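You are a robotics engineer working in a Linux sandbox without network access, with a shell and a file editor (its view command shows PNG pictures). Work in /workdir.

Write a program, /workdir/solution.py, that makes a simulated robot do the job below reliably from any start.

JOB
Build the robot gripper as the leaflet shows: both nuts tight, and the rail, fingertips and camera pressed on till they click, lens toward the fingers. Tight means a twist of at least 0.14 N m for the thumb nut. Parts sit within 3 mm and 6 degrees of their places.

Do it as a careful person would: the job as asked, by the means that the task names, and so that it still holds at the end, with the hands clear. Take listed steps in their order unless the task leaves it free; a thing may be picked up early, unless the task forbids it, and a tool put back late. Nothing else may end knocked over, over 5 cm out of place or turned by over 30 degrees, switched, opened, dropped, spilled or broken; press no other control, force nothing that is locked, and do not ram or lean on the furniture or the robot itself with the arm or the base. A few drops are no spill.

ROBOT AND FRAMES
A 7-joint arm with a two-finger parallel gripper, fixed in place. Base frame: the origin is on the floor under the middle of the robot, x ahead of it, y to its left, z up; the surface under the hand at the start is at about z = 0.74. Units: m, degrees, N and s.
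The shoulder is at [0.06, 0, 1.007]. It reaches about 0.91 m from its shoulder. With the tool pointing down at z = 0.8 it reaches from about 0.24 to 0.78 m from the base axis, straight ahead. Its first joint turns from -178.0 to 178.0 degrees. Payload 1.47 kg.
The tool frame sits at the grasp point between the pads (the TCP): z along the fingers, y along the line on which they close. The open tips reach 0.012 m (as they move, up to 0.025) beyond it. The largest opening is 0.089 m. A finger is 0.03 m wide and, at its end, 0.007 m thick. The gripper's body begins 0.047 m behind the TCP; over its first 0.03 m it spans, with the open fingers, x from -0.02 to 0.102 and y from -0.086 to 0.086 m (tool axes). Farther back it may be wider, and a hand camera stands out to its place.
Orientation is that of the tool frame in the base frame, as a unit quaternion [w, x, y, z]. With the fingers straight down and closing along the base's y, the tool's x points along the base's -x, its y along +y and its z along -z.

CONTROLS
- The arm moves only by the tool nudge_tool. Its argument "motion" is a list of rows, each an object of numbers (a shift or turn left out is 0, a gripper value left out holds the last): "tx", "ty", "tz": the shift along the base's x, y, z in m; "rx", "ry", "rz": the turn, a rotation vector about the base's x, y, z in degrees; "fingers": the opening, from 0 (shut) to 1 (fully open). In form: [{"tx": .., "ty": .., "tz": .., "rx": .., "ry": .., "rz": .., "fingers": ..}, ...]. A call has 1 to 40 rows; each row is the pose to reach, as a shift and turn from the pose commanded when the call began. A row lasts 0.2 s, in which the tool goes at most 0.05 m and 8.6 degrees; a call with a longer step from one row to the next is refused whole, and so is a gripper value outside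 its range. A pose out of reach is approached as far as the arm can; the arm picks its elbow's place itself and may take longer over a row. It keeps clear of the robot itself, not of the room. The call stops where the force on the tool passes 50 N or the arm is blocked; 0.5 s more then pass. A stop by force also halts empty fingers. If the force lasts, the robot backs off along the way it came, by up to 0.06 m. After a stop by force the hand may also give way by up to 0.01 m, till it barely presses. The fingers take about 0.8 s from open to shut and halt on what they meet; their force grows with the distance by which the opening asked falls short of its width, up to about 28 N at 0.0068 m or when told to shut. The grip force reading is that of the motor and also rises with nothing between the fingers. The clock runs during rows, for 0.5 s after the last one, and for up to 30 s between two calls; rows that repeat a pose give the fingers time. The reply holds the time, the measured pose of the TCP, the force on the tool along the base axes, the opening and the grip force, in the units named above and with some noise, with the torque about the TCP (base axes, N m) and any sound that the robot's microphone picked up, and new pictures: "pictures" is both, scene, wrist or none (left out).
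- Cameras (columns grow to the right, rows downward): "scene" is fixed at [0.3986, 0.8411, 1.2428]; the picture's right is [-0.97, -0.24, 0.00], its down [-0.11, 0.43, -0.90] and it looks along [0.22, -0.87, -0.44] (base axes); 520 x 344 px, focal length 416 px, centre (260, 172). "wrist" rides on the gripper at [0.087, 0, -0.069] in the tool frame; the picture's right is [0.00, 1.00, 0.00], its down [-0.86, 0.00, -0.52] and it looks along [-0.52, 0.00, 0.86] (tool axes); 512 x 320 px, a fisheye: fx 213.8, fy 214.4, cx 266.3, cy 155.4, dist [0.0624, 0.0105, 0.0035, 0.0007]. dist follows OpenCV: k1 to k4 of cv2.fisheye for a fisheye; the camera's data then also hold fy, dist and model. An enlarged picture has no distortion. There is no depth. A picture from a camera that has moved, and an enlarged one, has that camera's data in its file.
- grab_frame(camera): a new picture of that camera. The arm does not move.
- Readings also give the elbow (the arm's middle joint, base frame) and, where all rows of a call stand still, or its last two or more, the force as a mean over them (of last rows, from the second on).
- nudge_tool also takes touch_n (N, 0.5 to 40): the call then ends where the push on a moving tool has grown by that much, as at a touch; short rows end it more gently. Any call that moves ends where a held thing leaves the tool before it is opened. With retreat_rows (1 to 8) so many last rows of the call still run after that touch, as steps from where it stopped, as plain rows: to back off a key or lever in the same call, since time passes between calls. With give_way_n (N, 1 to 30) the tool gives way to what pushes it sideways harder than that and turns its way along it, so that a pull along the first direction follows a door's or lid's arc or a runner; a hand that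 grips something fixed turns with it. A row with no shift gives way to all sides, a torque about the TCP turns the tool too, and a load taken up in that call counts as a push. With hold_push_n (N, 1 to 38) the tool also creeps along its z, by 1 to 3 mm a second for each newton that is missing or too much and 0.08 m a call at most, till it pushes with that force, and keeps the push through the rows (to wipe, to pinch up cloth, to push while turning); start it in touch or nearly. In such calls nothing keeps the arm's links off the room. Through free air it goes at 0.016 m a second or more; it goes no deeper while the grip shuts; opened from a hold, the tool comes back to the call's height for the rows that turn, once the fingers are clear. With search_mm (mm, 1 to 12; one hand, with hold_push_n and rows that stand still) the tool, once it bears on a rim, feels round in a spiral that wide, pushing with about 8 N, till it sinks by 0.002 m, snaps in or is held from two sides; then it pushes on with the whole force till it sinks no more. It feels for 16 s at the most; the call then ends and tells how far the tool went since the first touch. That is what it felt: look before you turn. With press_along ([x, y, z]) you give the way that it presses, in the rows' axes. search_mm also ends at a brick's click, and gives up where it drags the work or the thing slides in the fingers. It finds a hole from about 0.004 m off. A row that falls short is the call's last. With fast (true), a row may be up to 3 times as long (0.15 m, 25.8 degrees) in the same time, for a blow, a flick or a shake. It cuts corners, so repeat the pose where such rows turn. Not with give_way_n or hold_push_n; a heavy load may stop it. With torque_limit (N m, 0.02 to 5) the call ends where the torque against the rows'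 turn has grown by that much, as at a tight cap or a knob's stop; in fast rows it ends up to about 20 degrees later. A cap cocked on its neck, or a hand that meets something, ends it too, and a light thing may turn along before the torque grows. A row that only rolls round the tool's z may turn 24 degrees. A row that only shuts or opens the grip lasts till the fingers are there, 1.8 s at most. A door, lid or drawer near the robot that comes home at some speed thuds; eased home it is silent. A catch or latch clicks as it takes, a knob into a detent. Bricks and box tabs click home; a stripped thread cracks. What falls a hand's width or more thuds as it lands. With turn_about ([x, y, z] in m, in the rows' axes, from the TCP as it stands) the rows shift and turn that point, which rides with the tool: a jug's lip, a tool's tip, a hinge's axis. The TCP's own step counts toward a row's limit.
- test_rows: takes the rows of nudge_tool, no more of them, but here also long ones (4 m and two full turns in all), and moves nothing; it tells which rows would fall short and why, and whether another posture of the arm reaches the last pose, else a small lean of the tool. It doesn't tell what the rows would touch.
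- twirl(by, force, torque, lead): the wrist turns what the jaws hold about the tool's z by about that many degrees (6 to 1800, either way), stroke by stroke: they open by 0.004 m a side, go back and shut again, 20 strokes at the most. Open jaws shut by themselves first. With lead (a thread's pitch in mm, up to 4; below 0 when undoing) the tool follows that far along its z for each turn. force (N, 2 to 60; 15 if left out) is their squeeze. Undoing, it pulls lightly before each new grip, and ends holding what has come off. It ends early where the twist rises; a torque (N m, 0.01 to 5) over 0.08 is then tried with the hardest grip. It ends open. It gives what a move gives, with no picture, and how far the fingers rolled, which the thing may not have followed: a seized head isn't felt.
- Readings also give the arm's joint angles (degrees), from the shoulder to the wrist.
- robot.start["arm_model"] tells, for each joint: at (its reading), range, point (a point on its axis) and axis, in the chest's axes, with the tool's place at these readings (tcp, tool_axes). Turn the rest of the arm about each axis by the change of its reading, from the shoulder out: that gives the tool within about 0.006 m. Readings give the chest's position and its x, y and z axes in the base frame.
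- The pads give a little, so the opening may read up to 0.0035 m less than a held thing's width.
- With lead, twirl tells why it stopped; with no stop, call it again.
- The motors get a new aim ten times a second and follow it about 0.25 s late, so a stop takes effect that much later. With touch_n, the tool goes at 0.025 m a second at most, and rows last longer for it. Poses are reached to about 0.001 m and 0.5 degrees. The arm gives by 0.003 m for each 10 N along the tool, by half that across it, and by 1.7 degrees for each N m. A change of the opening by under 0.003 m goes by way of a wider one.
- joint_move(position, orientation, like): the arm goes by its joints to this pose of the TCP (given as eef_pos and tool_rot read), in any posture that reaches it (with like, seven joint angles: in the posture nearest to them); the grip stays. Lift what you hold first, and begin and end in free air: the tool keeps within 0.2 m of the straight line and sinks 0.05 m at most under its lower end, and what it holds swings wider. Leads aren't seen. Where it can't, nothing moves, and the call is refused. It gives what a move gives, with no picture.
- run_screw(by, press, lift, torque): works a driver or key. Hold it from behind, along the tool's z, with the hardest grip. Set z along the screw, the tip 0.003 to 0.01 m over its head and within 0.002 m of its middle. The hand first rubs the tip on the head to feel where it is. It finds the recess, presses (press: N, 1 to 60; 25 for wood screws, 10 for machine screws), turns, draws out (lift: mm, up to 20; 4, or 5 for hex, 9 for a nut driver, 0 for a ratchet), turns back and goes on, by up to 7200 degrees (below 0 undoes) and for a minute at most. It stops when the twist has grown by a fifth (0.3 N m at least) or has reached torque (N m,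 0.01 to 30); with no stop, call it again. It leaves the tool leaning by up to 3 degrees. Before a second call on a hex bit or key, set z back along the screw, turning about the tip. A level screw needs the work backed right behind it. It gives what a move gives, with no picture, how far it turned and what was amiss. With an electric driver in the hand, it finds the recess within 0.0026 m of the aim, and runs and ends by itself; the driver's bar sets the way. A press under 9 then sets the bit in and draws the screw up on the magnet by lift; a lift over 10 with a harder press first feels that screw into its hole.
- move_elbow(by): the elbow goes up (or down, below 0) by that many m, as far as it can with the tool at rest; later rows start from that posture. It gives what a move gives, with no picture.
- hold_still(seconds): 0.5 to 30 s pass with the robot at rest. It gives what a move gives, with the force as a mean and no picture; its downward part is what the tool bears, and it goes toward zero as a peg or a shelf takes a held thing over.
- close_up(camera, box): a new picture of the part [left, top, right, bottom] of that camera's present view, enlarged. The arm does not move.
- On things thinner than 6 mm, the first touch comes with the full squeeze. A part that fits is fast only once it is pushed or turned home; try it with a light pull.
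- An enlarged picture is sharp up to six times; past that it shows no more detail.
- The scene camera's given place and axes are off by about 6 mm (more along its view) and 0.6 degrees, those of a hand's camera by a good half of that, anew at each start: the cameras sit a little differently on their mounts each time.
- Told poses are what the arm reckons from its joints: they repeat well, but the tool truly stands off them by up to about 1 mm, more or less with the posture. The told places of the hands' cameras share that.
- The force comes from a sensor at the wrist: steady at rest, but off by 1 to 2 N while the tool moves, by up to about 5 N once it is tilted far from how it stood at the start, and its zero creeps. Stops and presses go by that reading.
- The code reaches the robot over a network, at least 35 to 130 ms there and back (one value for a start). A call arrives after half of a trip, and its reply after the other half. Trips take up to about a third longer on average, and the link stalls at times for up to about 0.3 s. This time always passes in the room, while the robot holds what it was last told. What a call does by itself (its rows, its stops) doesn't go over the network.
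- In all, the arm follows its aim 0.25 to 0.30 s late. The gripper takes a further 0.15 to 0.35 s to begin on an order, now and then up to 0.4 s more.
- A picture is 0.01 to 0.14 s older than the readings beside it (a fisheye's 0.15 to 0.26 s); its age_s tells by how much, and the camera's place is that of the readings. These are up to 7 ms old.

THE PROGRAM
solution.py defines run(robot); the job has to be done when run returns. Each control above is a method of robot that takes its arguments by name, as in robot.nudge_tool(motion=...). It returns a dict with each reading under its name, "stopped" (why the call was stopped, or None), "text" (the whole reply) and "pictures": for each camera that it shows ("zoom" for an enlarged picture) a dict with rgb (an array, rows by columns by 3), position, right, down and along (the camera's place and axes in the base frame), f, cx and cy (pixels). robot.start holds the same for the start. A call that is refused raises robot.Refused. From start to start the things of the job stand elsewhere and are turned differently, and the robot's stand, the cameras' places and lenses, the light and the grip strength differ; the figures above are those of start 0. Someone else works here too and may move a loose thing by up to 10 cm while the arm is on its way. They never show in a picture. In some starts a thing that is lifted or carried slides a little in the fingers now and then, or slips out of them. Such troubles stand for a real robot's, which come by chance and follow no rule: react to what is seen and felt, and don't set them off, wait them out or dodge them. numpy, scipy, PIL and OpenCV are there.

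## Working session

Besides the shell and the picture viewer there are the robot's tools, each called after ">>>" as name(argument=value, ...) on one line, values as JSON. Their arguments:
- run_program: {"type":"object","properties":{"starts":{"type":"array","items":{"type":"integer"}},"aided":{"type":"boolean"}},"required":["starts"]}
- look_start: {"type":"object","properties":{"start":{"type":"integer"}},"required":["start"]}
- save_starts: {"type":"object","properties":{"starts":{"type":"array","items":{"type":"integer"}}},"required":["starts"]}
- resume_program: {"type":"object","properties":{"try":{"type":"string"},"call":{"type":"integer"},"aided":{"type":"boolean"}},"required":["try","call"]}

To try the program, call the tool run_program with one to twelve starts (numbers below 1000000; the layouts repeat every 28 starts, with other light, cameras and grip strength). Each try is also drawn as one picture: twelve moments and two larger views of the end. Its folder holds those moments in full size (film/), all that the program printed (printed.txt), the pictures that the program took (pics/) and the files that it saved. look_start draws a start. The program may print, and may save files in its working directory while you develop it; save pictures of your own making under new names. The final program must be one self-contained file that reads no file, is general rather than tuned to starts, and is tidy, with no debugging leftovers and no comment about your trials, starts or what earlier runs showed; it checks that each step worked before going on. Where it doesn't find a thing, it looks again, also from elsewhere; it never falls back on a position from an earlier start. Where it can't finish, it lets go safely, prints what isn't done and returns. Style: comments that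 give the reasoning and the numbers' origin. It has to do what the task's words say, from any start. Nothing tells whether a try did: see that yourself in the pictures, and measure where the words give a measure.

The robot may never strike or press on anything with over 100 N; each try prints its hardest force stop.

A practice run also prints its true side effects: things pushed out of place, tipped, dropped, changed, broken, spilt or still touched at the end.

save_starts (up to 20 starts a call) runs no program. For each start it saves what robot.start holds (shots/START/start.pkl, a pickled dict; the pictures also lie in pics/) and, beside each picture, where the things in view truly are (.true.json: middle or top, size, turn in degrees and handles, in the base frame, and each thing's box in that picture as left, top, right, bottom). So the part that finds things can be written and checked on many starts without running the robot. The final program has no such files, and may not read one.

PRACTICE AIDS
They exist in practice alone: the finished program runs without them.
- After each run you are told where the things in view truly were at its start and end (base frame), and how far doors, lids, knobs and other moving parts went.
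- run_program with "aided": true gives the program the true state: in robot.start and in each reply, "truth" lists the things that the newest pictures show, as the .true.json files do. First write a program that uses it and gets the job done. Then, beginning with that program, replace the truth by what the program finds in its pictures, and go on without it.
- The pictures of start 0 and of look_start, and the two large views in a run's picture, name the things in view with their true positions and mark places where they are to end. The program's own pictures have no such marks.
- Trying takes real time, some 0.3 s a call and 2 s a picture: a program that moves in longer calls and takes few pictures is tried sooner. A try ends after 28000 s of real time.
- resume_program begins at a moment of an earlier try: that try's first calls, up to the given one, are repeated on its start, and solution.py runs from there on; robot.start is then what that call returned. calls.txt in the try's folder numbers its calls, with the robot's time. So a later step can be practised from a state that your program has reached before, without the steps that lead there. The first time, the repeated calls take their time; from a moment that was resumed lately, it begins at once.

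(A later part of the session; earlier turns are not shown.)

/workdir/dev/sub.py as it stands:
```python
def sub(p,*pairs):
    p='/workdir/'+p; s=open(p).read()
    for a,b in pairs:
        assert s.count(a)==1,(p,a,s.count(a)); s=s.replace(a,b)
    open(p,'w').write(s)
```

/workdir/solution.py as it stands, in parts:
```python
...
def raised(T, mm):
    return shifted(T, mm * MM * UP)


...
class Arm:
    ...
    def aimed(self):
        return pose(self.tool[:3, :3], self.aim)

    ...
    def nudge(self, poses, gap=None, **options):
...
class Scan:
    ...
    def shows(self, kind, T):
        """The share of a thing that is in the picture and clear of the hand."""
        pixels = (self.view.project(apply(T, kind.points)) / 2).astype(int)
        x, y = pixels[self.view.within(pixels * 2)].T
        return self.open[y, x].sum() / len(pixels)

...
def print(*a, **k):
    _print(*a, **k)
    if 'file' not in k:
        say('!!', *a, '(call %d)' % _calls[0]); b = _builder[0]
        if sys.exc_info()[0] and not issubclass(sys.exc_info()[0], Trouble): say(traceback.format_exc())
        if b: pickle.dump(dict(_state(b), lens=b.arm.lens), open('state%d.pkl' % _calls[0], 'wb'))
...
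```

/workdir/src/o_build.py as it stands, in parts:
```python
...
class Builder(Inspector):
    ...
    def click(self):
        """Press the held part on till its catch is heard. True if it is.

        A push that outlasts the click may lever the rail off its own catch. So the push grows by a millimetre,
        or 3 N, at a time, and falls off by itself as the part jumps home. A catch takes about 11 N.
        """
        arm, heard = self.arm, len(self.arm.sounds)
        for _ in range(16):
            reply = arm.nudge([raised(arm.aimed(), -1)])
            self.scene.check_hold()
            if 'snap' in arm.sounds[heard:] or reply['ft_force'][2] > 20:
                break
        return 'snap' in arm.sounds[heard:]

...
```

>>> resume_program(try="029_start166", call=238)

```text
start 166: the program ran to its end; ended at 897 s after 103 calls; force stops 0; side effects: none; picture: runs/030_start166/film.png
truly, at the start (base frame, m): mounting foot middle [0.625, -0.245, 0.755], turned -90.0 degrees; palm housing middle [0.49, -0.16, 0.758], turned 91.0 degrees; servo motor middle [0.691, -0.114, 0.767], turned 62.0 degrees; servo crank middle [0.613, 0.152, 0.75], turned -58.0 degrees; finger slider middle [0.404, -0.507, 0.754], turned -105.0 degrees; drive link middle [0.673, -0.418, 0.744], turned 148.0 degrees; gripper finger middle [0.744, -0.222, 0.75], turned -29.0 degrees; finger slider middle [0.639, -0.49, 0.754], turned -80.0 degrees; drive link middle [0.636, -0.367, 0.744], turned -9.0 degrees; gripper finger middle [0.461, -0.393, 0.75], turned -172.0 degrees; camera post middle [0.757, -0.508, 0.791], turned -95.0 degrees; thumb nut middle [0.593, 0.03, 0.747], turned 103.0 degrees; thumb nut middle [0.708, 0.019, 0.747],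 turned -94.0 degrees; slide rail middle [0.776, 0.098, 0.748], turned 9.0 degrees; rubber fingertip middle [0.464, -0.639, 0.756], turned -54.0 degrees; rubber fingertip middle [0.581, -0.472, 0.756], turned 137.0 degrees
truly, at the end (base frame, m): mounting foot middle [0.625, -0.245, 0.755], turned -90.0 degrees; palm housing middle [0.64, -0.245, 0.774], turned -90.0 degrees; servo motor middle [0.625, -0.244, 0.789], turned 90.0 degrees; servo crank middle [0.625, -0.245, 0.813], turned -89.0 degrees; finger slider middle [0.625, -0.305, 0.816], turned -90.0 degrees; drive link middle [0.612, -0.223, 0.816], turned 77.0 degrees; gripper finger middle [0.625, -0.181, 0.854], turned 90.0 degrees; finger slider middle [0.625, -0.184, 0.816], turned 90.0 degrees; drive link middle [0.638, -0.267, 0.816], turned -102.0 degrees; gripper finger middle [0.625, -0.309, 0.854], turned -90.0 degrees; camera post middle [0.677, -0.245, 0.809], turned -90.0 degrees; thumb nut middle [0.625, -0.183, 0.769], turned 65.0 degrees; slide rail middle [0.625, -0.245, 0.8], turned -90.0 degrees; rubber fingertip middle [0.625, -0.19, 0.895], turned -90.0 degrees; rubber fingertip middle [0.625, -0.3, 0.895], turned 90.0 degrees; wrist camera middle [0.683, -0.245, 0.859], turned -90.0 degrees
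The gripper is built.
```

```bash
cd /workdir; awk '/put_in .*(fingertip|camera)/{on=1; print} /^ inspect/{on=0} on && /#/' runs/030_start166/trace.txt | sed -E 's/ +/ /g; s/\[ /[/g; s/ \]/]/g' | grep -v "[0-9][0-9]r d.*[0-9]\] ->" | cut -c1-140
```

```text
 put_in first fingertip 
 #245 t731 2r d[0. 0.7 -17.9] -> went[-0.1 1.2 -17.9] z937.4 F[-0.6 0.5 0.1] gap24.0
 #247 t732 1r d[0.2 -0.1 -3.4] -> went[0.1 -0.2 -2.6] z934.8 F[-0.1 0.3 -0.1] gap24.0
 #248 t736 22r d[0.1 -0. -27.2] touch_n=4 -> went[0.6 0.1 -17.3] z917.5 F[-0.5 0.5 0.9] gap24.0 STOP row 17: touch
 #249 t737 1r d[0. 0. -1.] -> went[0. -0.1 -0.1] z917.4 F[-0.6 0.6 1.5] gap24.0
 #250 t738 1r d[0. 0. -1.] -> went[0.1 0.1 -0.1] z917.3 F[-0.7 0.4 3.3] gap24.0
 #251 t739 1r d[0. 0. -1.] -> went[0.2 -0.1 -0.2] z917.1 F[-1.1 0.8 4.5] gap24.0
 #252 t739 1r d[0. 0. -1.] -> went[-0.5 -0.2 -0.6] z916.5 F[-0.7 0.6 4.9] gap24.0
 #253 t740 1r d[0. 0. -1.] -> went[-0.1 -0.2 -0.3] z916.2 F[-0.6 0.8 4.9] gap24.0
 #254 t741 1r d[0. 0. -1.] -> went[0.5 -0.3 -0.4] z915.8 F[-1.2 1. 5.9] gap24.0
 #255 t742 1r d[0. 0. -1.] -> went[0.2 0.5 -0.4] z915.4 F[-1.4 0.8 6.8] gap24.0
 #256 t742 1r d[0. 0. -1.] -> went[-0.3 -0.6 -0.3] z915.1 F[-1.4 1.2 7.9] gap24.0
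 #257 t743 1r d[0. 0. -1.] -> went[0.3 0.4 -0.2] z914.9 F[-1.7 1.2 8.3] gap24.0
 #258 t744 1r d[0. 0. -1.] -> went[-0.5 0.3 -2.9] z912.0 F[-0.9 1. 6.4] gap24.0 {'heard': 'snap'}
 #259 t746 1r d[0. 0. 0.] f0.37 -> went[-0.2 0. 0.] z912.0 F[-0.1 0.5 -0.1] gap33.2
 #260 t747 3r d[-0.6 3.1 34.2] -> went[-0.8 3.5 29.4] z941.4 F[0.1 0.3 0.4] gap33.2
 put_in second fingertip 
 #269 t762 2r d[0.2 -0.4 -17.7] -> went[0. 0. -17.6] z940.7 F[-0.4 0.1 0.] gap24.0
 #271 t763 2r d[0.1 0.1 -4.1] -> went[0.2 -0.2 -4.] z936.7 F[-0.3 -0.1 0.2] gap24.0
 #272 t767 22r d[0. 0. -27.] touch_n=4 -> went[0.6 -0.2 -17.2] z919.5 F[-0.4 0. 0.8] gap24.0 STOP row 18: touch
 #273 t768 1r d[0. 0. -1.] -> went[0. 0. -0.1] z919.4 F[-0.6 -0.1 2.] gap24.0
 #274 t769 1r d[0. 0. -1.] -> went[0.1 -0.3 -0.1] z919.3 F[-0.6 -0.4 3.6] gap24.0
 #275 t770 1r d[0. 0. -1.] -> went[0. 0.3 -0.2] z919.1 F[-0.2 -0.4 4.8] gap24.0
 #276 t770 1r d[0. 0. -1.] -> went[0. 0.1 0.] z919.1 F[-0.3 -0.6 4.4] gap24.0
 #277 t771 1r d[0. 0. -1.] -> went[0.5 -0.5 -0.9] z918.2 F[-0.8 -0.2 6.] gap24.0
 #278 t772 1r d[0. 0. -1.] -> went[0.1 0. -0.5] z917.7 F[-1.3 -0.6 7.3] gap24.0
 #279 t773 1r d[0. 0. -1.] -> went[-0.6 -0.3 0.] z917.7 F[-1. -0.2 7.5] gap24.0
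 #280 t773 1r d[0. 0. -1.] -> went[0.5 -0.1 -0.5] z917.2 F[-1.3 -0.4 8.6] gap24.0
 #281 t774 1r d[0. 0. -1.] -> went[-0.3 0.3 -2.9] z914.3 F[-0.5 -0.3 6.4] gap24.0 {'heard': 'snap'}
 #282 t776 1r d[0. 0. 0.] f0.37 -> went[-0.2 0.3 -0.2] z914.1 F[-0.1 0.2 0.2] gap33.2
 #283 t777 3r d[-0. 6.4 34.3] -> went[-0.4 7.1 30.9] z945.0 F[-0.3 0.5 -0.2] gap33.2
 put_in camera 
 #323 t853 2r d[1.9 -0.7 -17.6] -> went[1.7 -0.5 -17.5] z899.7 F[-0.4 0.1 -0.3] gap42.0
 #325 t854 2r d[-0.5 0.4 -3.6] -> went[-1.1 -0.5 -2.8] z896.9 F[-0.2 0.2 -0.3] gap42.0
 #326 t857 17r d[0.1 0.2 -21.1] touch_n=4 -> went[0. 0. -6.6] z890.3 F[0.2 0.4 0.7] gap42.0 STOP row 10: touch
 #327 t860 25r d[0.4 0.7 -15.] touch_n=6 -> went[1. 0.5 -0.6] z889.7 F[-0.1 0.8 1.7] gap42.0 STOP row 12: touch
 #328 t863 24r d[-0.6 0.2 -14.4] touch_n=6 -> went[-0.6 -0.6 0.3] z890.0 F[-0.2 0.7 1.8] gap42.0 STOP row 11: touch
 #329 t880 3r d[0. 0. 0.] hold_push_n=12 search_mm=3 -> went[-0.8 -0.3 -0.7] z889.3 F[0.4 0.8 8.4] gap42.0 {'the tool went since the first t
 #330 t881 4r d[-0.6 -0.2 10.6] touch_n=20 -> went[-3. 0.2 3.2] z892.5 F[-0.1 0.3 -0.1] gap42.0
 #331 t882 3r d[0. 0. 8.1] touch_n=20 -> went[0.1 -0.2 9.6] z902.1 F[0. 0.5 -1.] gap42.0
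 #333 t884 2r d[2.6 1.4 -5.5] -> went[2.5 1.7 -6.2] z895.9 F[-0.4 -0.2 -0.2] gap42.0
 #334 t888 17r d[0. -0.1 -20.8] touch_n=4 -> went[-0.3 -0.1 -17.1] z878.8 F[-0.5 0.5 1.2] gap42.0 STOP row 17: touch {'heard': 'snap'}
 #335 t889 1r d[0. 0. 0.] f0.57 -> went[-0.1 0. -0.1] z878.7 F[-0.3 0.2 0.] gap51.2
 #336 t890 3r d[-2. -0.2 34.9] -> went[-1.9 0. 35.] z913.7 F[-0.1 0.5 0.1] gap51.2
```

```bash
cd /workdir/dev && python - <<'E'
from sub import sub
sub('src/o_build.py',
('''        A push that outlasts the click may lever the rail off its own catch. So the push grows by a millimetre,
        or 3 N, at a time, and falls off by itself as the part jumps home. A catch takes about 11 N.
''','''        A fingertip takes about 9 N, and from 11 N on a push that far out may lever the rail off its own catch.
        So the push grows in steps of 1.5 mm, each about 1.5 N, and falls off by itself as the part jumps home.
'''),
("arm.nudge([raised(arm.aimed(), -1)])","arm.nudge([raised(arm.aimed(), -1.5)])"))
E
cd .. && ./mk.sh final && awk 'length>120' solution.py; wc -l solution.py; python -m pyflakes solution.py 2>&1 | head; grep -n -i -E "#.*\b(trial|tried|start [0-9]|runs?|layout|debug|todo|seed|earlier run|practice)\b|open\(|pickle|imwrite|truth" solution.py | cut -c1-160; grep -n "print(" solution.py | cut -c1-150; sed -n 1,14p solution.py
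python - <<'E'
import ast,re
src=open('/workdir/solution.py').read(); t=ast.parse(src)
names=[n.name for n in ast.walk(t) if isinstance(n,(ast.FunctionDef,ast.ClassDef))]+[x.id for n in t.body if isinstance(n,ast.Assign) for g in n.targets for x in ast.walk(g) if isinstance(x,ast.Name)]
print('unused:',[n for n in set(names) if len(re.findall(r'\b'+n+r'\b',src))<2])
E
```

```text
2881 solution.py
python3.13: No module named pyflakes
1579:# When all poses are tried, a wrong one may reach 0.5, and the true one has 0.75 or more.
1900:# wall that runs along x, with the side to which they would fall turned to it.
2397:            print(f'While setting a part down: {trouble}.')
2859:                print(f'At the {name}: {trouble}.')
2878:        print(f'Stopped: {trouble}.')
2881:    print('Not done: ' + ', '.join(left) + '.' if left else 'The gripper is built.')
import collections
import contextlib
import functools
import itertools
import math
import re

import cv2
import numpy as np
from scipy.spatial import ConvexHull, KDTree
from scipy.spatial.transform import Rotation

MM = 1e-3
UP = np.array([0.0, 0.0, 1.0])
unused: []
```

```bash
cd /workdir && python - <<'E'
p='src/a_geom.py'; s=open(p).read()
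s='''"""Build the gripper kit as its leaflet shows.

The hand camera surveys the table, and each part is found by fitting the edges of its measured shape to the pictures.
For each step of the leaflet a planner picks a grasp that works both at the part and at its seat, with stops on the
table in between where the part is far off or lies the wrong way. Over the seat, the work and the held part are
measured again, and the part goes in by touch. A step counts as done when the part is seen in its seat, a nut has
taken its twist and a catch has been heard. A part that slips or has been moved is sought anew.

Poses are 4 x 4 matrices in the base frame. Lengths are in metres unless they are marked as mm; angles are in degrees.
"""

'''+s
open(p,'w').write(s)
E
./mk.sh final && awk 'length>120' solution.py; sed -n 22,32p solution.py; grep -c RESUME solution.py; md5sum solution.py
```

```text
from scipy.spatial.transform import Rotation

MM = 1e-3
UP = np.array([0.0, 0.0, 1.0])


# ---------------------------------------------------------------------------
# Rigid motions. A pose is a 4 x 4 matrix, in metres; angles are in degrees.
# ---------------------------------------------------------------------------

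def pose(rot=None, at=(0, 0, 0)):
0
ab73e583c871bc5081feaa4e019feca3  solution.py
```

>>> run_program(starts=[155,157,161,162,167,170,172,174,178,180,188,191])

```text
start 155: the program ran to its end; ended at 863 s after 330 calls; force stops 0; side effects: none; picture: runs/031_start155/film.png
truly, at the start (base frame, m): mounting foot middle [0.484, -0.01, 0.755], turned 179.0 degrees; palm housing middle [0.654, 0.161, 0.758], turned -94.0 degrees; servo motor middle [0.779, 0.357, 0.767], turned 8.0 degrees; servo crank middle [0.584, 0.357, 0.75], turned -141.0 degrees; finger slider middle [0.495, -0.389, 0.754], turned -93.0 degrees; drive link middle [0.603, -0.46, 0.744], turned -54.0 degrees; gripper finger middle [0.589, -0.258, 0.75], turned -145.0 degrees; finger slider middle [0.623, -0.18, 0.754], turned -164.0 degrees; drive link middle [0.484, -0.132, 0.744], turned -116.0 degrees; gripper finger middle [0.772, -0.06, 0.75], turned 23.0 degrees; camera post middle [0.808, -0.314, 0.791], turned -89.0 degrees; thumb nut middle [0.579, 0.153, 0.747], turned -96.0 degrees; thumb nut middle [0.474, 0.149, 0.747], turned 113.0 degrees; slide rail middle [0.639, -0.038, 0.748], turned -93.0 degrees; rubber fingertip middle [0.741, 0.063, 0.756], turned -93.0 degrees; rubber fingertip middle [0.579, -0.105, 0.756], turned 161.0 degrees
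truly, at the end (base frame, m): mounting foot middle [0.484, -0.01, 0.755], turned 179.0 degrees; palm housing middle [0.484, -0.025, 0.774], turned 178.0 degrees; servo motor middle [0.485, -0.009, 0.789], turned -2.0 degrees; servo crank middle [0.485, -0.01, 0.813], turned -2.0 degrees; finger slider middle [0.545, -0.012, 0.816], turned -3.0 degrees; drive link middle [0.508, 0.003, 0.816], turned -14.0 degrees; gripper finger middle [0.421, -0.008, 0.854], turned 177.0 degrees; finger slider middle [0.424, -0.008, 0.816], turned 177.0 degrees; drive link middle [0.462, -0.022, 0.816], turned 165.0 degrees; gripper finger middle [0.548, -0.012, 0.854], turned -3.0 degrees; camera post middle [0.483, -0.062, 0.809], turned 178.0 degrees; thumb nut middle [0.422, -0.008, 0.769], turned -130.0 degrees; thumb nut middle [0.546, -0.011, 0.769], turned 73.0 degrees; slide rail middle [0.485, -0.01, 0.8], turned -2.0 degrees; rubber fingertip middle [0.539, -0.011, 0.895], turned 176.0 degrees; rubber fingertip middle [0.43, -0.008, 0.895], turned 178.0 degrees
At the first link: the fingers did not close on the link.
At the first link: the link is not where it was.
The gripper is built.

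start 157: the program ran to its end; ended at 953 s after 363 calls; force stops 0; side effects: none; picture: runs/031_start157/film.png
truly, at the start (base frame, m): mounting foot middle [0.581, 0.07, 0.755], turned -94.0 degrees; palm housing middle [0.428, 0.284, 0.758], turned 63.0 degrees; servo motor middle [0.526, 0.45, 0.767], turned -1.0 degrees; servo crank middle [0.643, 0.267, 0.75], turned -17.0 degrees; finger slider middle [0.658, -0.178, 0.754], turned 176.0 degrees; drive link middle [0.461, 0.007, 0.744], turned 80.0 degrees; gripper finger middle [0.427, 0.127, 0.75], turned -39.0 degrees; finger slider middle [0.58, 0.199, 0.754], turned 158.0 degrees; drive link middle [0.576, -0.201, 0.744], turned -105.0 degrees; gripper finger middle [0.698, -0.285, 0.75], turned 21.0 degrees; camera post middle [0.754, -0.203, 0.791], turned -88.0 degrees; thumb nut middle [0.544, 0.361, 0.747], turned 22.0 degrees; thumb nut middle [0.699, 0.027, 0.747], turned 102.0 degrees; slide rail middle [0.806, 0.344, 0.748], turned -166.0 degrees; rubber fingertip middle [0.5, -0.148, 0.756], turned -179.0 degrees; wrist camera middle [0.638, -0.113, 0.755], turned 145.0 degrees
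truly, at the end (base frame, m): mounting foot middle [0.581, 0.069, 0.755], turned -94.0 degrees; palm housing middle [0.597, 0.069, 0.774], turned -94.0 degrees; servo motor middle [0.582, 0.07, 0.789], turned -94.0 degrees; servo crank middle [0.582, 0.07, 0.813], turned -93.0 degrees; finger slider middle [0.578, 0.009, 0.816], turned -93.0 degrees; drive link middle [0.594, 0.046, 0.816], turned 74.0 degrees; gripper finger middle [0.578, 0.005, 0.854], turned -93.0 degrees; finger slider middle [0.585, 0.131, 0.816], turned 86.0 degrees; drive link middle [0.57, 0.093, 0.816], turned 75.0 degrees; gripper finger middle [0.585, 0.134, 0.854], turned 86.0 degrees; camera post middle [0.634, 0.066, 0.809], turned -94.0 degrees; thumb nut middle [0.585, 0.131, 0.769], turned -20.0 degrees; slide rail middle [0.581, 0.07, 0.8], turned -93.0 degrees; rubber fingertip middle [0.579, 0.014, 0.894], turned -95.0 degrees; rubber fingertip middle [0.584, 0.125, 0.894], turned 85.0 degrees; wrist camera middle [0.64, 0.066, 0.859], turned -94.0 degrees
The gripper is built.

start 161: the program ran to its end; ended at 790 s after 299 calls; force stops 0; side effects: none; picture: runs/031_start161/film.png
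truly, at the start (base frame, m): mounting foot middle [0.575, -0.095, 0.755], turned -90.0 degrees; palm housing middle [0.523, 0.093, 0.758], turned 150.0 degrees; servo motor middle [0.659, 0.323, 0.767], turned -35.0 degrees; servo crank middle [0.642, 0.254, 0.75], turned -116.0 degrees; finger slider middle [0.722, -0.43, 0.754], turned -129.0 degrees; drive link middle [0.401, -0.018, 0.744], turned -116.0 degrees; gripper finger middle [0.409, -0.293, 0.75], turned 76.0 degrees; finger slider middle [0.599, -0.31, 0.754], turned 83.0 degrees; drive link middle [0.441, -0.538, 0.744], turned -37.0 degrees; gripper finger middle [0.441, -0.118, 0.75], turned -19.0 degrees; camera post middle [0.74, -0.347, 0.791], turned -90.0 degrees; thumb nut middle [0.585, -0.233, 0.747], turned 53.0 degrees; thumb nut middle [0.674, -0.092, 0.747], turned 11.0 degrees; slide rail middle [0.685, 0.116, 0.748], turned -113.0 degrees; rubber fingertip middle [0.736, -0.089, 0.756], turned 32.0 degrees; rubber fingertip middle [0.549, -0.417, 0.756], turned 140.0 degrees
truly, at the end (base frame, m): mounting foot middle [0.575, -0.095, 0.755], turned -90.0 degrees; palm housing middle [0.59, -0.094, 0.774], turned -90.0 degrees; servo motor middle [0.575, -0.094, 0.789], turned -90.0 degrees; servo crank middle [0.575, -0.094, 0.813], turned -91.0 degrees; finger slider middle [0.576, -0.033, 0.816], turned 89.0 degrees; drive link middle [0.563, -0.071, 0.816], turned -103.0 degrees; gripper finger middle [0.575, -0.159, 0.854], turned -91.0 degrees; finger slider middle [0.575, -0.156, 0.816], turned -91.0 degrees; drive link middle [0.589, -0.118, 0.816], turned -102.0 degrees; gripper finger middle [0.576, -0.03, 0.854], turned 89.0 degrees; camera post middle [0.628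, -0.095, 0.809], turned -90.0 degrees; thumb nut middle [0.575, -0.033, 0.769], turned 1.0 degrees; slide rail middle [0.575, -0.094, 0.8], turned 90.0 degrees; rubber fingertip middle [0.575, -0.15, 0.894], turned 88.0 degrees; rubber fingertip middle [0.576, -0.038, 0.894], turned 88.0 degrees; wrist camera middle [0.633, -0.095, 0.859], turned -91.0 degrees
The gripper is built.

start 162: the program ran to its end; ended at 768 s after 278 calls; force stops 0; side effects: none; picture: runs/031_start162/film.png
truly, at the start (base frame, m): mounting foot middle [0.575, 0.005, 0.755], turned -90.0 degrees; palm housing middle [0.615, 0.447, 0.758], turned 160.0 degrees; servo motor middle [0.48, 0.084, 0.767], turned -112.0 degrees; servo crank middle [0.701, 0.038, 0.75], turned 16.0 degrees; finger slider middle [0.535, -0.2, 0.754], turned -177.0 degrees; drive link middle [0.681, -0.034, 0.744], turned 49.0 degrees; gripper finger middle [0.443, -0.172, 0.75], turned 92.0 degrees; finger slider middle [0.343, -0.235, 0.754], turned -46.0 degrees; drive link middle [0.603, -0.3, 0.744], turned 130.0 degrees; gripper finger middle [0.454, -0.048, 0.75], turned -54.0 degrees; camera post middle [0.723, -0.262, 0.791], turned -81.0 degrees; thumb nut middle [0.587, 0.225, 0.747], turned -29.0 degrees; thumb nut middle [0.655, 0.161, 0.747], turned 21.0 degrees; slide rail middle [0.735, 0.195, 0.748], turned -90.0 degrees; rubber fingertip middle [0.452, -0.347, 0.756], turned -72.0 degrees; rubber fingertip middle [0.584, -0.433, 0.756], turned -16.0 degrees
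truly, at the end (base frame, m): mounting foot middle [0.575, 0.005, 0.755], turned -90.0 degrees; palm housing middle [0.591, 0.005, 0.774], turned -90.0 degrees; servo motor middle [0.576, 0.005, 0.789], turned -90.0 degrees; servo crank middle [0.576, 0.005, 0.813], turned 90.0 degrees; finger slider middle [0.576, 0.066, 0.816], turned 90.0 degrees; drive link middle [0.563, 0.027, 0.816], turned 77.0 degrees; gripper finger middle [0.576, -0.06, 0.854], turned -90.0 degrees; finger slider middle [0.576, -0.057, 0.816], turned -90.0 degrees; drive link middle [0.589, -0.018, 0.816], turned -102.0 degrees; gripper finger middle [0.575, 0.069, 0.854], turned 90.0 degrees; camera post middle [0.628, 0.004, 0.809], turned -90.0 degrees; thumb nut middle [0.575, 0.067, 0.769], turned -19.0 degrees; slide rail middle [0.575, 0.004, 0.8], turned -90.0 degrees; rubber fingertip middle [0.576, -0.051, 0.894], turned -92.0 degrees; rubber fingertip middle [0.575, 0.06, 0.895], turned 90.0 degrees; wrist camera middle [0.634, 0.004, 0.859], turned -90.0 degrees
The gripper is built.

start 167: the program ran to its end; ended at 769 s after 280 calls; force stops 0; side effects: none; picture: runs/031_start167/film.png
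truly, at the start (base frame, m): mounting foot middle [0.462, 0.088, 0.755], turned -35.0 degrees; palm housing middle [0.483, 0.327, 0.758], turned 89.0 degrees; servo motor middle [0.607, 0.222, 0.767], turned 159.0 degrees; servo crank middle [0.64, 0.351, 0.75], turned -41.0 degrees; finger slider middle [0.675, 0.122, 0.754], turned -81.0 degrees; drive link middle [0.688, -0.335, 0.744], turned 125.0 degrees; gripper finger middle [0.748, 0.047, 0.75], turned 154.0 degrees; finger slider middle [0.479, -0.24, 0.754], turned 177.0 degrees; drive link middle [0.666, 0.042, 0.744], turned -106.0 degrees; gripper finger middle [0.796, -0.26, 0.75], turned -55.0 degrees; camera post middle [0.683, -0.202, 0.791], turned -81.0 degrees; thumb nut middle [0.568, 0.421, 0.747], turned -112.0 degrees; thumb nut middle [0.567, 0.335, 0.747], turned 115.0 degrees; slide rail middle [0.753, 0.256, 0.748], turned -93.0 degrees; rubber fingertip middle [0.429, -0.164, 0.756], turned 59.0 degrees; rubber fingertip middle [0.483, -0.167, 0.756], turned -96.0 degrees
truly, at the end (base frame, m): mounting foot middle [0.461, 0.088, 0.755], turned -35.0 degrees; palm housing middle [0.471, 0.1, 0.774], turned -35.0 degrees; servo motor middle [0.462, 0.088, 0.789], turned 145.0 degrees; servo crank middle [0.462, 0.088, 0.813], turned -35.0 degrees; finger slider middle [0.511, 0.052, 0.816], turned -36.0 degrees; drive link middle [0.436, 0.09, 0.816], turned 133.0 degrees; gripper finger middle [0.41, 0.124, 0.854], turned 145.0 degrees; finger slider middle [0.412, 0.123, 0.816], turned 145.0 degrees; drive link middle [0.488, 0.086, 0.816], turned 131.0 degrees; gripper finger middle [0.514, 0.05, 0.854], turned -36.0 degrees; camera post middle [0.492, 0.131, 0.809], turned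 -35.0 degrees; thumb nut middle [0.411, 0.124, 0.769], turned -159.0 degrees; slide rail middle [0.462, 0.088, 0.8], turned 145.0 degrees; rubber fingertip middle [0.507, 0.056, 0.895], turned 144.0 degrees; rubber fingertip middle [0.417, 0.119, 0.895], turned -35.0 degrees; wrist camera middle [0.495, 0.135, 0.859], turned -35.0 degrees
The gripper is built.

start 170: the program ran to its end; ended at 862 s after 319 calls; force stops 0; side effects: none; picture: runs/031_start170/film.png
truly, at the start (base frame, m): mounting foot middle [0.606, 0.104, 0.755], turned -92.0 degrees; palm housing middle [0.551, 0.345, 0.758], turned -86.0 degrees; servo motor middle [0.708, 0.244, 0.767], turned -69.0 degrees; servo crank middle [0.628, 0.454, 0.75], turned 82.0 degrees; finger slider middle [0.58, -0.079, 0.754], turned 102.0 degrees; drive link middle [0.723, 0.175, 0.744], turned 177.0 degrees; gripper finger middle [0.466, 0.143, 0.75], turned 2.0 degrees; finger slider middle [0.635, -0.203, 0.754], turned -93.0 degrees; drive link middle [0.581, -0.254, 0.744], turned 77.0 degrees; gripper finger middle [0.462, -0.125, 0.75], turned -86.0 degrees; camera post middle [0.738, -0.121, 0.791], turned -91.0 degrees; thumb nut middle [0.491, 0.225, 0.747], turned 154.0 degrees; thumb nut middle [0.65, 0.228, 0.747], turned -169.0 degrees; slide rail middle [0.792, 0.343, 0.748], turned -173.0 degrees; rubber fingertip middle [0.463, -0.185, 0.756], turned 175.0 degrees; rubber fingertip middle [0.735, -0.215, 0.756], turned -23.0 degrees
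truly, at the end (base frame, m): mounting foot middle [0.606, 0.104, 0.755], turned -92.0 degrees; palm housing middle [0.622, 0.103, 0.774], turned -92.0 degrees; servo motor middle [0.607, 0.103, 0.789], turned -92.0 degrees; servo crank middle [0.607, 0.103, 0.813], turned 89.0 degrees; finger slider middle [0.605, 0.042, 0.816], turned -92.0 degrees; drive link middle [0.595, 0.125, 0.816], turned -104.0 degrees; gripper finger middle [0.605, 0.038, 0.854], turned -92.0 degrees; finger slider middle [0.609, 0.163, 0.816], turned 89.0 degrees; drive link middle [0.619, 0.08, 0.816], turned -105.0 degrees; gripper finger middle [0.609, 0.167, 0.854], turned 89.0 degrees; camera post middle [0.659, 0.101, 0.809], turned -92.0 degrees; thumb nut middle [0.604, 0.042, 0.769], turned 112.0 degrees; thumb nut middle [0.608, 0.166, 0.769], turned 158.0 degrees; slide rail middle [0.607, 0.103, 0.8], turned -91.0 degrees; rubber fingertip middle [0.605, 0.047, 0.894], turned -93.0 degrees; rubber fingertip middle [0.609, 0.158, 0.894], turned 89.0 degrees
At the second slider: the fingers did not close on the slider.
At the second slider: the slider is not where it was.
The gripper is built.

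start 172: the program ran to its end; ended at 889 s after 330 calls; force stops 0; side effects: none; picture: runs/031_start172/film.png
truly, at the start (base frame, m): mounting foot middle [0.672, 0.034, 0.755], turned -92.0 degrees; palm housing middle [0.595, 0.399, 0.758], turned -23.0 degrees; servo motor middle [0.851, 0.379, 0.767], turned 141.0 degrees; servo crank middle [0.486, 0.279, 0.75], turned -153.0 degrees; finger slider middle [0.565, 0.057, 0.754], turned -33.0 degrees; drive link middle [0.538, -0.071, 0.744], turned 157.0 degrees; gripper finger middle [0.687, -0.245, 0.75], turned -5.0 degrees; finger slider middle [0.628, -0.331, 0.754], turned 72.0 degrees; drive link middle [0.52, 0.127, 0.744], turned -26.0 degrees; gripper finger middle [0.453, -0.185, 0.75], turned -154.0 degrees; camera post middle [0.812, -0.198, 0.791], turned -91.0 degrees; thumb nut middle [0.583, 0.214, 0.747], turned 27.0 degrees; thumb nut middle [0.805, 0.051, 0.747], turned -8.0 degrees; slide rail middle [0.718, 0.201, 0.748], turned 162.0 degrees; rubber fingertip middle [0.504, -0.315, 0.756], turned -170.0 degrees; rubber fingertip middle [0.621, -0.259, 0.756], turned 122.0 degrees
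truly, at the end (base frame, m): mounting foot middle [0.672, 0.034, 0.755], turned -92.0 degrees; palm housing middle [0.688, 0.034, 0.774], turned -92.0 degrees; servo motor middle [0.673, 0.035, 0.789], turned 89.0 degrees; servo crank middle [0.672, 0.035, 0.813], turned 88.0 degrees; finger slider middle [0.672, -0.026, 0.816], turned -91.0 degrees; drive link middle [0.685, 0.012, 0.816], turned -103.0 degrees; gripper finger middle [0.674, 0.099, 0.854], turned 88.0 degrees; finger slider middle [0.674, 0.096, 0.816], turned 88.0 degrees; drive link middle [0.66, 0.058, 0.816], turned 76.0 degrees; gripper finger middle [0.672, -0.029, 0.854], turned -91.0 degrees; thumb nut middle [0.67, -0.028, 0.769], turned -8.0 degrees; thumb nut middle [0.674, 0.096, 0.769], turned -39.0 degrees; slide rail middle [0.672, 0.035, 0.8], turned -91.0 degrees; rubber fingertip middle [0.672, -0.02, 0.894], turned -93.0 degrees; rubber fingertip middle [0.674, 0.09, 0.895], turned 88.0 degrees; wrist camera middle [0.731, 0.033, 0.859], turned -92.0 degrees
The gripper is built.

start 174: the program ran to its end; ended at 1141 s after 430 calls; force stops 0; side effects: none; picture: runs/031_start174/film.png
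truly, at the start (base frame, m): mounting foot middle [0.371, 0.365, 0.755], turned 6.0 degrees; palm housing middle [0.241, 0.52, 0.758], turned -173.0 degrees; servo motor middle [0.276, 0.805, 0.767], turned 30.0 degrees; servo crank middle [0.324, 0.621, 0.75], turned 49.0 degrees; finger slider middle [0.474, 0.588, 0.754], turned 19.0 degrees; drive link middle [0.555, 0.457, 0.744], turned 147.0 degrees; gripper finger middle [0.631, 0.365, 0.75], turned -158.0 degrees; finger slider middle [0.538, 0.223, 0.754], turned 61.0 degrees; drive link middle [0.485, 0.524, 0.744], turned 43.0 degrees; gripper finger middle [0.718, 0.074, 0.75], turned -49.0 degrees; camera post middle [0.744, 0.407, 0.791], turned -49.0 degrees; thumb nut middle [0.298, 0.7, 0.747], turned -6.0 degrees; thumb nut middle [0.55, 0.396, 0.747], turned -22.0 degrees; slide rail middle [0.423, 0.729, 0.748], turned -38.0 degrees; rubber fingertip middle [0.597, 0.304, 0.756], turned -55.0 degrees; rubber fingertip middle [0.5, 0.452, 0.756], turned -23.0 degrees
truly, at the end (base frame, m): mounting foot middle [0.371, 0.365, 0.755], turned 5.0 degrees; palm housing middle [0.369, 0.38, 0.774], turned 5.0 degrees; servo motor middle [0.371, 0.366, 0.789], turned 5.0 degrees; servo crank middle [0.371, 0.366, 0.813], turned 4.0 degrees; finger slider middle [0.31, 0.36, 0.816], turned -175.0 degrees; drive link middle [0.35, 0.351, 0.816], turned 173.0 degrees; gripper finger middle [0.307, 0.36, 0.854], turned -175.0 degrees; finger slider middle [0.432, 0.371, 0.816], turned 5.0 degrees; drive link middle [0.393, 0.38, 0.816], turned -8.0 degrees; gripper finger middle [0.435, 0.371, 0.854], turned 5.0 degrees; camera post middle [0.367, 0.417, 0.809], turned 5.0 degrees; thumb nut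 middle [0.309, 0.359, 0.769], turned 155.0 degrees; slide rail middle [0.371, 0.365, 0.8], turned -175.0 degrees; rubber fingertip middle [0.426, 0.37, 0.895], turned 4.0 degrees; rubber fingertip middle [0.316, 0.361, 0.895], turned 5.0 degrees; wrist camera middle [0.366, 0.423, 0.859], turned 4.0 degrees
At the first nut: as the nut is held, the hand has no room at its seat.
At the first slider: the slider left the fingers.
The gripper is built.

start 178: the program ran to its end; ended at 809 s after 308 calls; force stops 0; side effects: none; picture: runs/031_start178/film.png
truly, at the start (base frame, m): mounting foot middle [0.626, 0.135, 0.755], turned 87.0 degrees; palm housing middle [0.514, 0.303, 0.758], turned 8.0 degrees; servo motor middle [0.744, 0.094, 0.767], turned -4.0 degrees; servo crank middle [0.567, 0.447, 0.75], turned -129.0 degrees; finger slider middle [0.551, -0.232, 0.754], turned -19.0 degrees; drive link middle [0.434, -0.061, 0.744], turned -156.0 degrees; gripper finger middle [0.473, -0.171, 0.75], turned -17.0 degrees; finger slider middle [0.757, -0.002, 0.754], turned 50.0 degrees; drive link middle [0.506, -0.075, 0.744], turned 126.0 degrees; gripper finger middle [0.601, -0.054, 0.75], turned -91.0 degrees; camera post middle [0.713, -0.283, 0.791], turned -96.0 degrees; thumb nut middle [0.417, 0.211, 0.747], turned -92.0 degrees; thumb nut middle [0.39, 0.107, 0.747], turned -48.0 degrees; slide rail middle [0.75, 0.249, 0.748], turned -89.0 degrees; rubber fingertip middle [0.593, -0.289, 0.756], turned 31.0 degrees; rubber fingertip middle [0.793, -0.239, 0.756], turned 30.0 degrees
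truly, at the end (base frame, m): mounting foot middle [0.626, 0.134, 0.755], turned 87.0 degrees; palm housing middle [0.641, 0.134, 0.774], turned -93.0 degrees; servo motor middle [0.626, 0.135, 0.789], turned 87.0 degrees; servo crank middle [0.627, 0.135, 0.813], turned -92.0 degrees; finger slider middle [0.623, 0.074, 0.816], turned -94.0 degrees; drive link middle [0.638, 0.111, 0.816], turned -106.0 degrees; gripper finger middle [0.623, 0.07, 0.854], turned -94.0 degrees; finger slider middle [0.629, 0.195, 0.816], turned 86.0 degrees; drive link middle [0.615, 0.157, 0.816], turned -104.0 degrees; gripper finger middle [0.629, 0.198, 0.854], turned 86.0 degrees; camera post middle [0.678, 0.131, 0.809], turned -93.0 degrees; thumb nut middle [0.63, 0.196, 0.769], turned -65.0 degrees; slide rail middle [0.626, 0.135, 0.8], turned -93.0 degrees; rubber fingertip middle [0.623, 0.079, 0.895], turned 85.0 degrees; rubber fingertip middle [0.629, 0.189, 0.895], turned 85.0 degrees; wrist camera middle [0.684, 0.131, 0.859], turned -94.0 degrees
The gripper is built.

start 180: the program ran to its end; ended at 797 s after 288 calls; force stops 0; side effects: none; picture: runs/031_start180/film.png
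truly, at the start (base frame, m): mounting foot middle [0.657, -0.004, 0.755], turned -4.0 degrees; palm housing middle [0.577, 0.264, 0.758], turned -81.0 degrees; servo motor middle [0.461, -0.011, 0.767], turned 72.0 degrees; servo crank middle [0.67, 0.377, 0.75], turned 78.0 degrees; finger slider middle [0.426, -0.163, 0.754], turned 66.0 degrees; drive link middle [0.374, -0.284, 0.744], turned -2.0 degrees; gripper finger middle [0.674, -0.347, 0.75], turned 91.0 degrees; finger slider middle [0.522, -0.113, 0.754], turned -22.0 degrees; drive link middle [0.67, 0.139, 0.744], turned -141.0 degrees; gripper finger middle [0.601, -0.145, 0.75], turned 177.0 degrees; camera post middle [0.742, -0.26, 0.791], turned -90.0 degrees; thumb nut middle [0.6, 0.41, 0.747], turned 151.0 degrees; thumb nut middle [0.495, 0.233, 0.747], turned -30.0 degrees; slide rail middle [0.747, 0.277, 0.748], turned -28.0 degrees; rubber fingertip middle [0.553, -0.292, 0.756], turned -56.0 degrees; rubber fingertip middle [0.509, -0.267, 0.756], turned 32.0 degrees
truly, at the end (base frame, m): mounting foot middle [0.657, -0.004, 0.755], turned -4.0 degrees; palm housing middle [0.659, 0.011, 0.774], turned -4.0 degrees; servo motor middle [0.658, -0.005, 0.789], turned -4.0 degrees; servo crank middle [0.658, -0.005, 0.813], turned 176.0 degrees; finger slider middle [0.597, -0.001, 0.816], turned 176.0 degrees; drive link middle [0.635, -0.017, 0.816], turned -17.0 degrees; gripper finger middle [0.594, 0.0, 0.854], turned 176.0 degrees; finger slider middle [0.719, -0.009, 0.816], turned -4.0 degrees; drive link middle [0.681, 0.006, 0.816], turned 164.0 degrees; gripper finger middle [0.722, -0.009, 0.854], turned -4.0 degrees; camera post middle [0.662, 0.048, 0.809], turned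 -4.0 degrees; thumb nut middle [0.595, 0.0, 0.769], turned 76.0 degrees; thumb nut middle [0.719, -0.009, 0.769], turned -78.0 degrees; slide rail middle [0.658, -0.004, 0.8], turned -4.0 degrees; rubber fingertip middle [0.713, -0.008, 0.894], turned -4.0 degrees; rubber fingertip middle [0.603, -0.001, 0.894], turned -5.0 degrees
The gripper is built.

start 188: the program ran to its end; ended at 1142 s after 432 calls; force stops 0; side effects: none; picture: runs/031_start188/film.png
truly, at the start (base frame, m): mounting foot middle [0.526, -0.001, 0.755], turned 85.0 degrees; palm housing middle [0.689, 0.208, 0.758], turned 124.0 degrees; servo motor middle [0.533, 0.266, 0.767], turned -154.0 degrees; servo crank middle [0.53, 0.147, 0.75], turned 161.0 degrees; finger slider middle [0.782, 0.051, 0.754], turned 114.0 degrees; drive link middle [0.671, 0.056, 0.744], turned -27.0 degrees; gripper finger middle [0.614, -0.336, 0.75], turned 5.0 degrees; finger slider middle [0.491, -0.304, 0.754], turned -19.0 degrees; drive link middle [0.857, -0.101, 0.744], turned -153.0 degrees; gripper finger middle [0.697, -0.055, 0.75], turned -2.0 degrees; camera post middle [0.832, -0.33, 0.791], turned -78.0 degrees; thumb nut middle [0.721, 0.429, 0.747], turned 44.0 degrees; thumb nut middle [0.662, 0.328, 0.747], turned 67.0 degrees; slide rail middle [0.854, 0.19, 0.748], turned -96.0 degrees; rubber fingertip middle [0.642, -0.206, 0.756], turned 102.0 degrees; rubber fingertip middle [0.463, -0.128, 0.756], turned -175.0 degrees
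truly, at the end (base frame, m): mounting foot middle [0.526, -0.001, 0.755], turned 84.0 degrees; palm housing middle [0.541, -0.003, 0.774], turned -96.0 degrees; servo motor middle [0.526, -0.002, 0.789], turned 84.0 degrees; servo crank middle [0.526, -0.002, 0.813], turned 84.0 degrees; finger slider middle [0.531, 0.059, 0.816], turned 84.0 degrees; drive link middle [0.537, -0.026, 0.816], turned 72.0 degrees; gripper finger middle [0.532, 0.062, 0.854], turned 84.0 degrees; finger slider middle [0.521, -0.063, 0.816], turned -95.0 degrees; drive link middle [0.515, 0.022, 0.816], turned -107.0 degrees; gripper finger middle [0.521, -0.066, 0.854], turned -95.0 degrees; camera post middle [0.578, -0.007, 0.809], turned -96.0 degrees; thumb nut middle [0.532, 0.06, 0.769], turned -38.0 degrees; slide rail middle [0.526, -0.002, 0.8], turned -95.0 degrees; rubber fingertip middle [0.521, -0.058, 0.895], turned 83.0 degrees; rubber fingertip middle [0.531, 0.053, 0.894], turned -96.0 degrees; wrist camera middle [0.584, -0.007, 0.859], turned -96.0 degrees
The gripper is built.

start 191: the program ran to its end; ended at 973 s after 362 calls; force stops 0; side effects: none; picture: runs/031_start191/film.png
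truly, at the start (base frame, m): mounting foot middle [0.575, 0.055, 0.755], turned -90.0 degrees; palm housing middle [0.498, 0.258, 0.758], turned 60.0 degrees; servo motor middle [0.745, 0.461, 0.767], turned -42.0 degrees; servo crank middle [0.601, 0.323, 0.75], turned -3.0 degrees; finger slider middle [0.704, -0.019, 0.754], turned -41.0 degrees; drive link middle [0.732, 0.103, 0.744], turned 107.0 degrees; gripper finger middle [0.381, -0.17, 0.75], turned -29.0 degrees; finger slider middle [0.55, -0.09, 0.754], turned 180.0 degrees; drive link middle [0.485, -0.147, 0.744], turned 73.0 degrees; gripper finger middle [0.81, -0.255, 0.75], turned 146.0 degrees; camera post middle [0.728, -0.241, 0.791], turned -93.0 degrees; thumb nut middle [0.711, 0.348, 0.747], turned -134.0 degrees; thumb nut middle [0.446, 0.119, 0.747], turned -113.0 degrees; slide rail middle [0.693, 0.2, 0.748], turned 8.0 degrees; rubber fingertip middle [0.461, -0.011, 0.756], turned 144.0 degrees; rubber fingertip middle [0.474, -0.27, 0.756], turned 7.0 degrees
truly, at the end (base frame, m): mounting foot middle [0.575, 0.054, 0.755], turned -90.0 degrees; palm housing middle [0.591, 0.055, 0.774], turned -90.0 degrees; servo motor middle [0.576, 0.055, 0.789], turned -90.0 degrees; servo crank middle [0.576, 0.055, 0.813], turned -89.0 degrees; finger slider middle [0.577, -0.007, 0.816], turned -89.0 degrees; drive link middle [0.589, 0.032, 0.816], turned -102.0 degrees; gripper finger middle [0.577, -0.01, 0.854], turned -89.0 degrees; finger slider middle [0.575, 0.116, 0.816], turned 90.0 degrees; drive link middle [0.563, 0.077, 0.816], turned -102.0 degrees; gripper finger middle [0.575, 0.119, 0.854], turned 90.0 degrees; camera post middle [0.628, 0.055, 0.809], turned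 -90.0 degrees; thumb nut middle [0.575, 0.116, 0.769], turned -176.0 degrees; slide rail middle [0.576, 0.055, 0.8], turned 91.0 degrees; rubber fingertip middle [0.575, 0.11, 0.894], turned 90.0 degrees; rubber fingertip middle [0.577, -0.001, 0.895], turned 89.0 degrees; wrist camera middle [0.634, 0.055, 0.859], turned -90.0 degrees
At the camera: the camera is not where it was.
The gripper is built.
```

```bash
cd /workdir && md5sum solution.py && wc -l solution.py && ls runs/031_start155 runs/031_start155/film runs/031_start170/film runs/031_start172/film && head -60 solution.py
```

```text
ab73e583c871bc5081feaa4e019feca3  solution.py
2892 solution.py
runs/031_start155:
calls.txt
film
film.png
pics
printed.txt
solution.py

runs/031_start155/film:
00_0s.png
01_18s.png
02_43s.png
03_59s.png
04_194s.png
05_310s.png
06_427s.png
07_505s.png
08_599s.png
09_665s.png
10_778s.png
11_863s.png

runs/031_start170/film:
00_0s.png
01_16s.png
02_42s.png
03_60s.png
04_196s.png
05_310s.png
06_405s.png
07_478s.png
08_563s.png
09_659s.png
10_775s.png
11_862s.png

runs/031_start172/film:
00_0s.png
01_18s.png
02_39s.png
03_57s.png
04_132s.png
05_241s.png
06_390s.png
07_484s.png
08_569s.png
09_671s.png
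10_790s.png
11_889s.png
"""Build the gripper kit as its leaflet shows.

The hand camera surveys the table, and each part is found by fitting the edges of its measured shape to the pictures.
For each step of the leaflet a planner picks a grasp that works both at the part and at its seat, with stops on the
table in between where the part is far off or lies the wrong way. Over the seat, the work and the held part are
measured again, and the part goes in by touch. A step counts as done when the part is seen in its seat, a nut has
taken its twist and a catch has been heard. A part that slips or has been moved is sought anew.

Poses are 4 x 4 matrices in the base frame. Lengths are in metres unless they are marked as mm; angles are in degrees.
"""

import collections
import contextlib
import functools
import itertools
import math
import re

import cv2
import numpy as np
from scipy.spatial import ConvexHull, KDTree
from scipy.spatial.transform import Rotation

MM = 1e-3
UP = np.array([0.0, 0.0, 1.0])


# ---------------------------------------------------------------------------
# Rigid motions. A pose is a 4 x 4 matrix, in metres; angles are in degrees.
# ---------------------------------------------------------------------------

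def pose(rot=None, at=(0, 0, 0)):
    T = np.eye(4)
    if rot is not None:
        T[:3, :3] = rot
    T[:3, 3] = at
    return T


def turn(axis, angle):
    c, s = math.cos(math.radians(angle)), math.sin(math.radians(angle))
    return np.array({'x': [[1, 0, 0], [0, c, -s], [0, s, c]],
                     'y': [[c, 0, s], [0, 1, 0], [-s, 0, c]],
                     'z': [[c, -s, 0], [s, c, 0], [0, 0, 1]]}[axis], float)


def inverse(T):
    return pose(T[:3, :3].T, -T[:3, :3].T @ T[:3, 3])


def apply(T, points):
    return np.asarray(points) @ T[:3, :3].T + T[:3, 3]


def shifted(T, by):
    return pose(T[:3, :3], T[:3, 3] + by)


def raised(T, mm):
    return shifted(T, mm * MM * UP)
```

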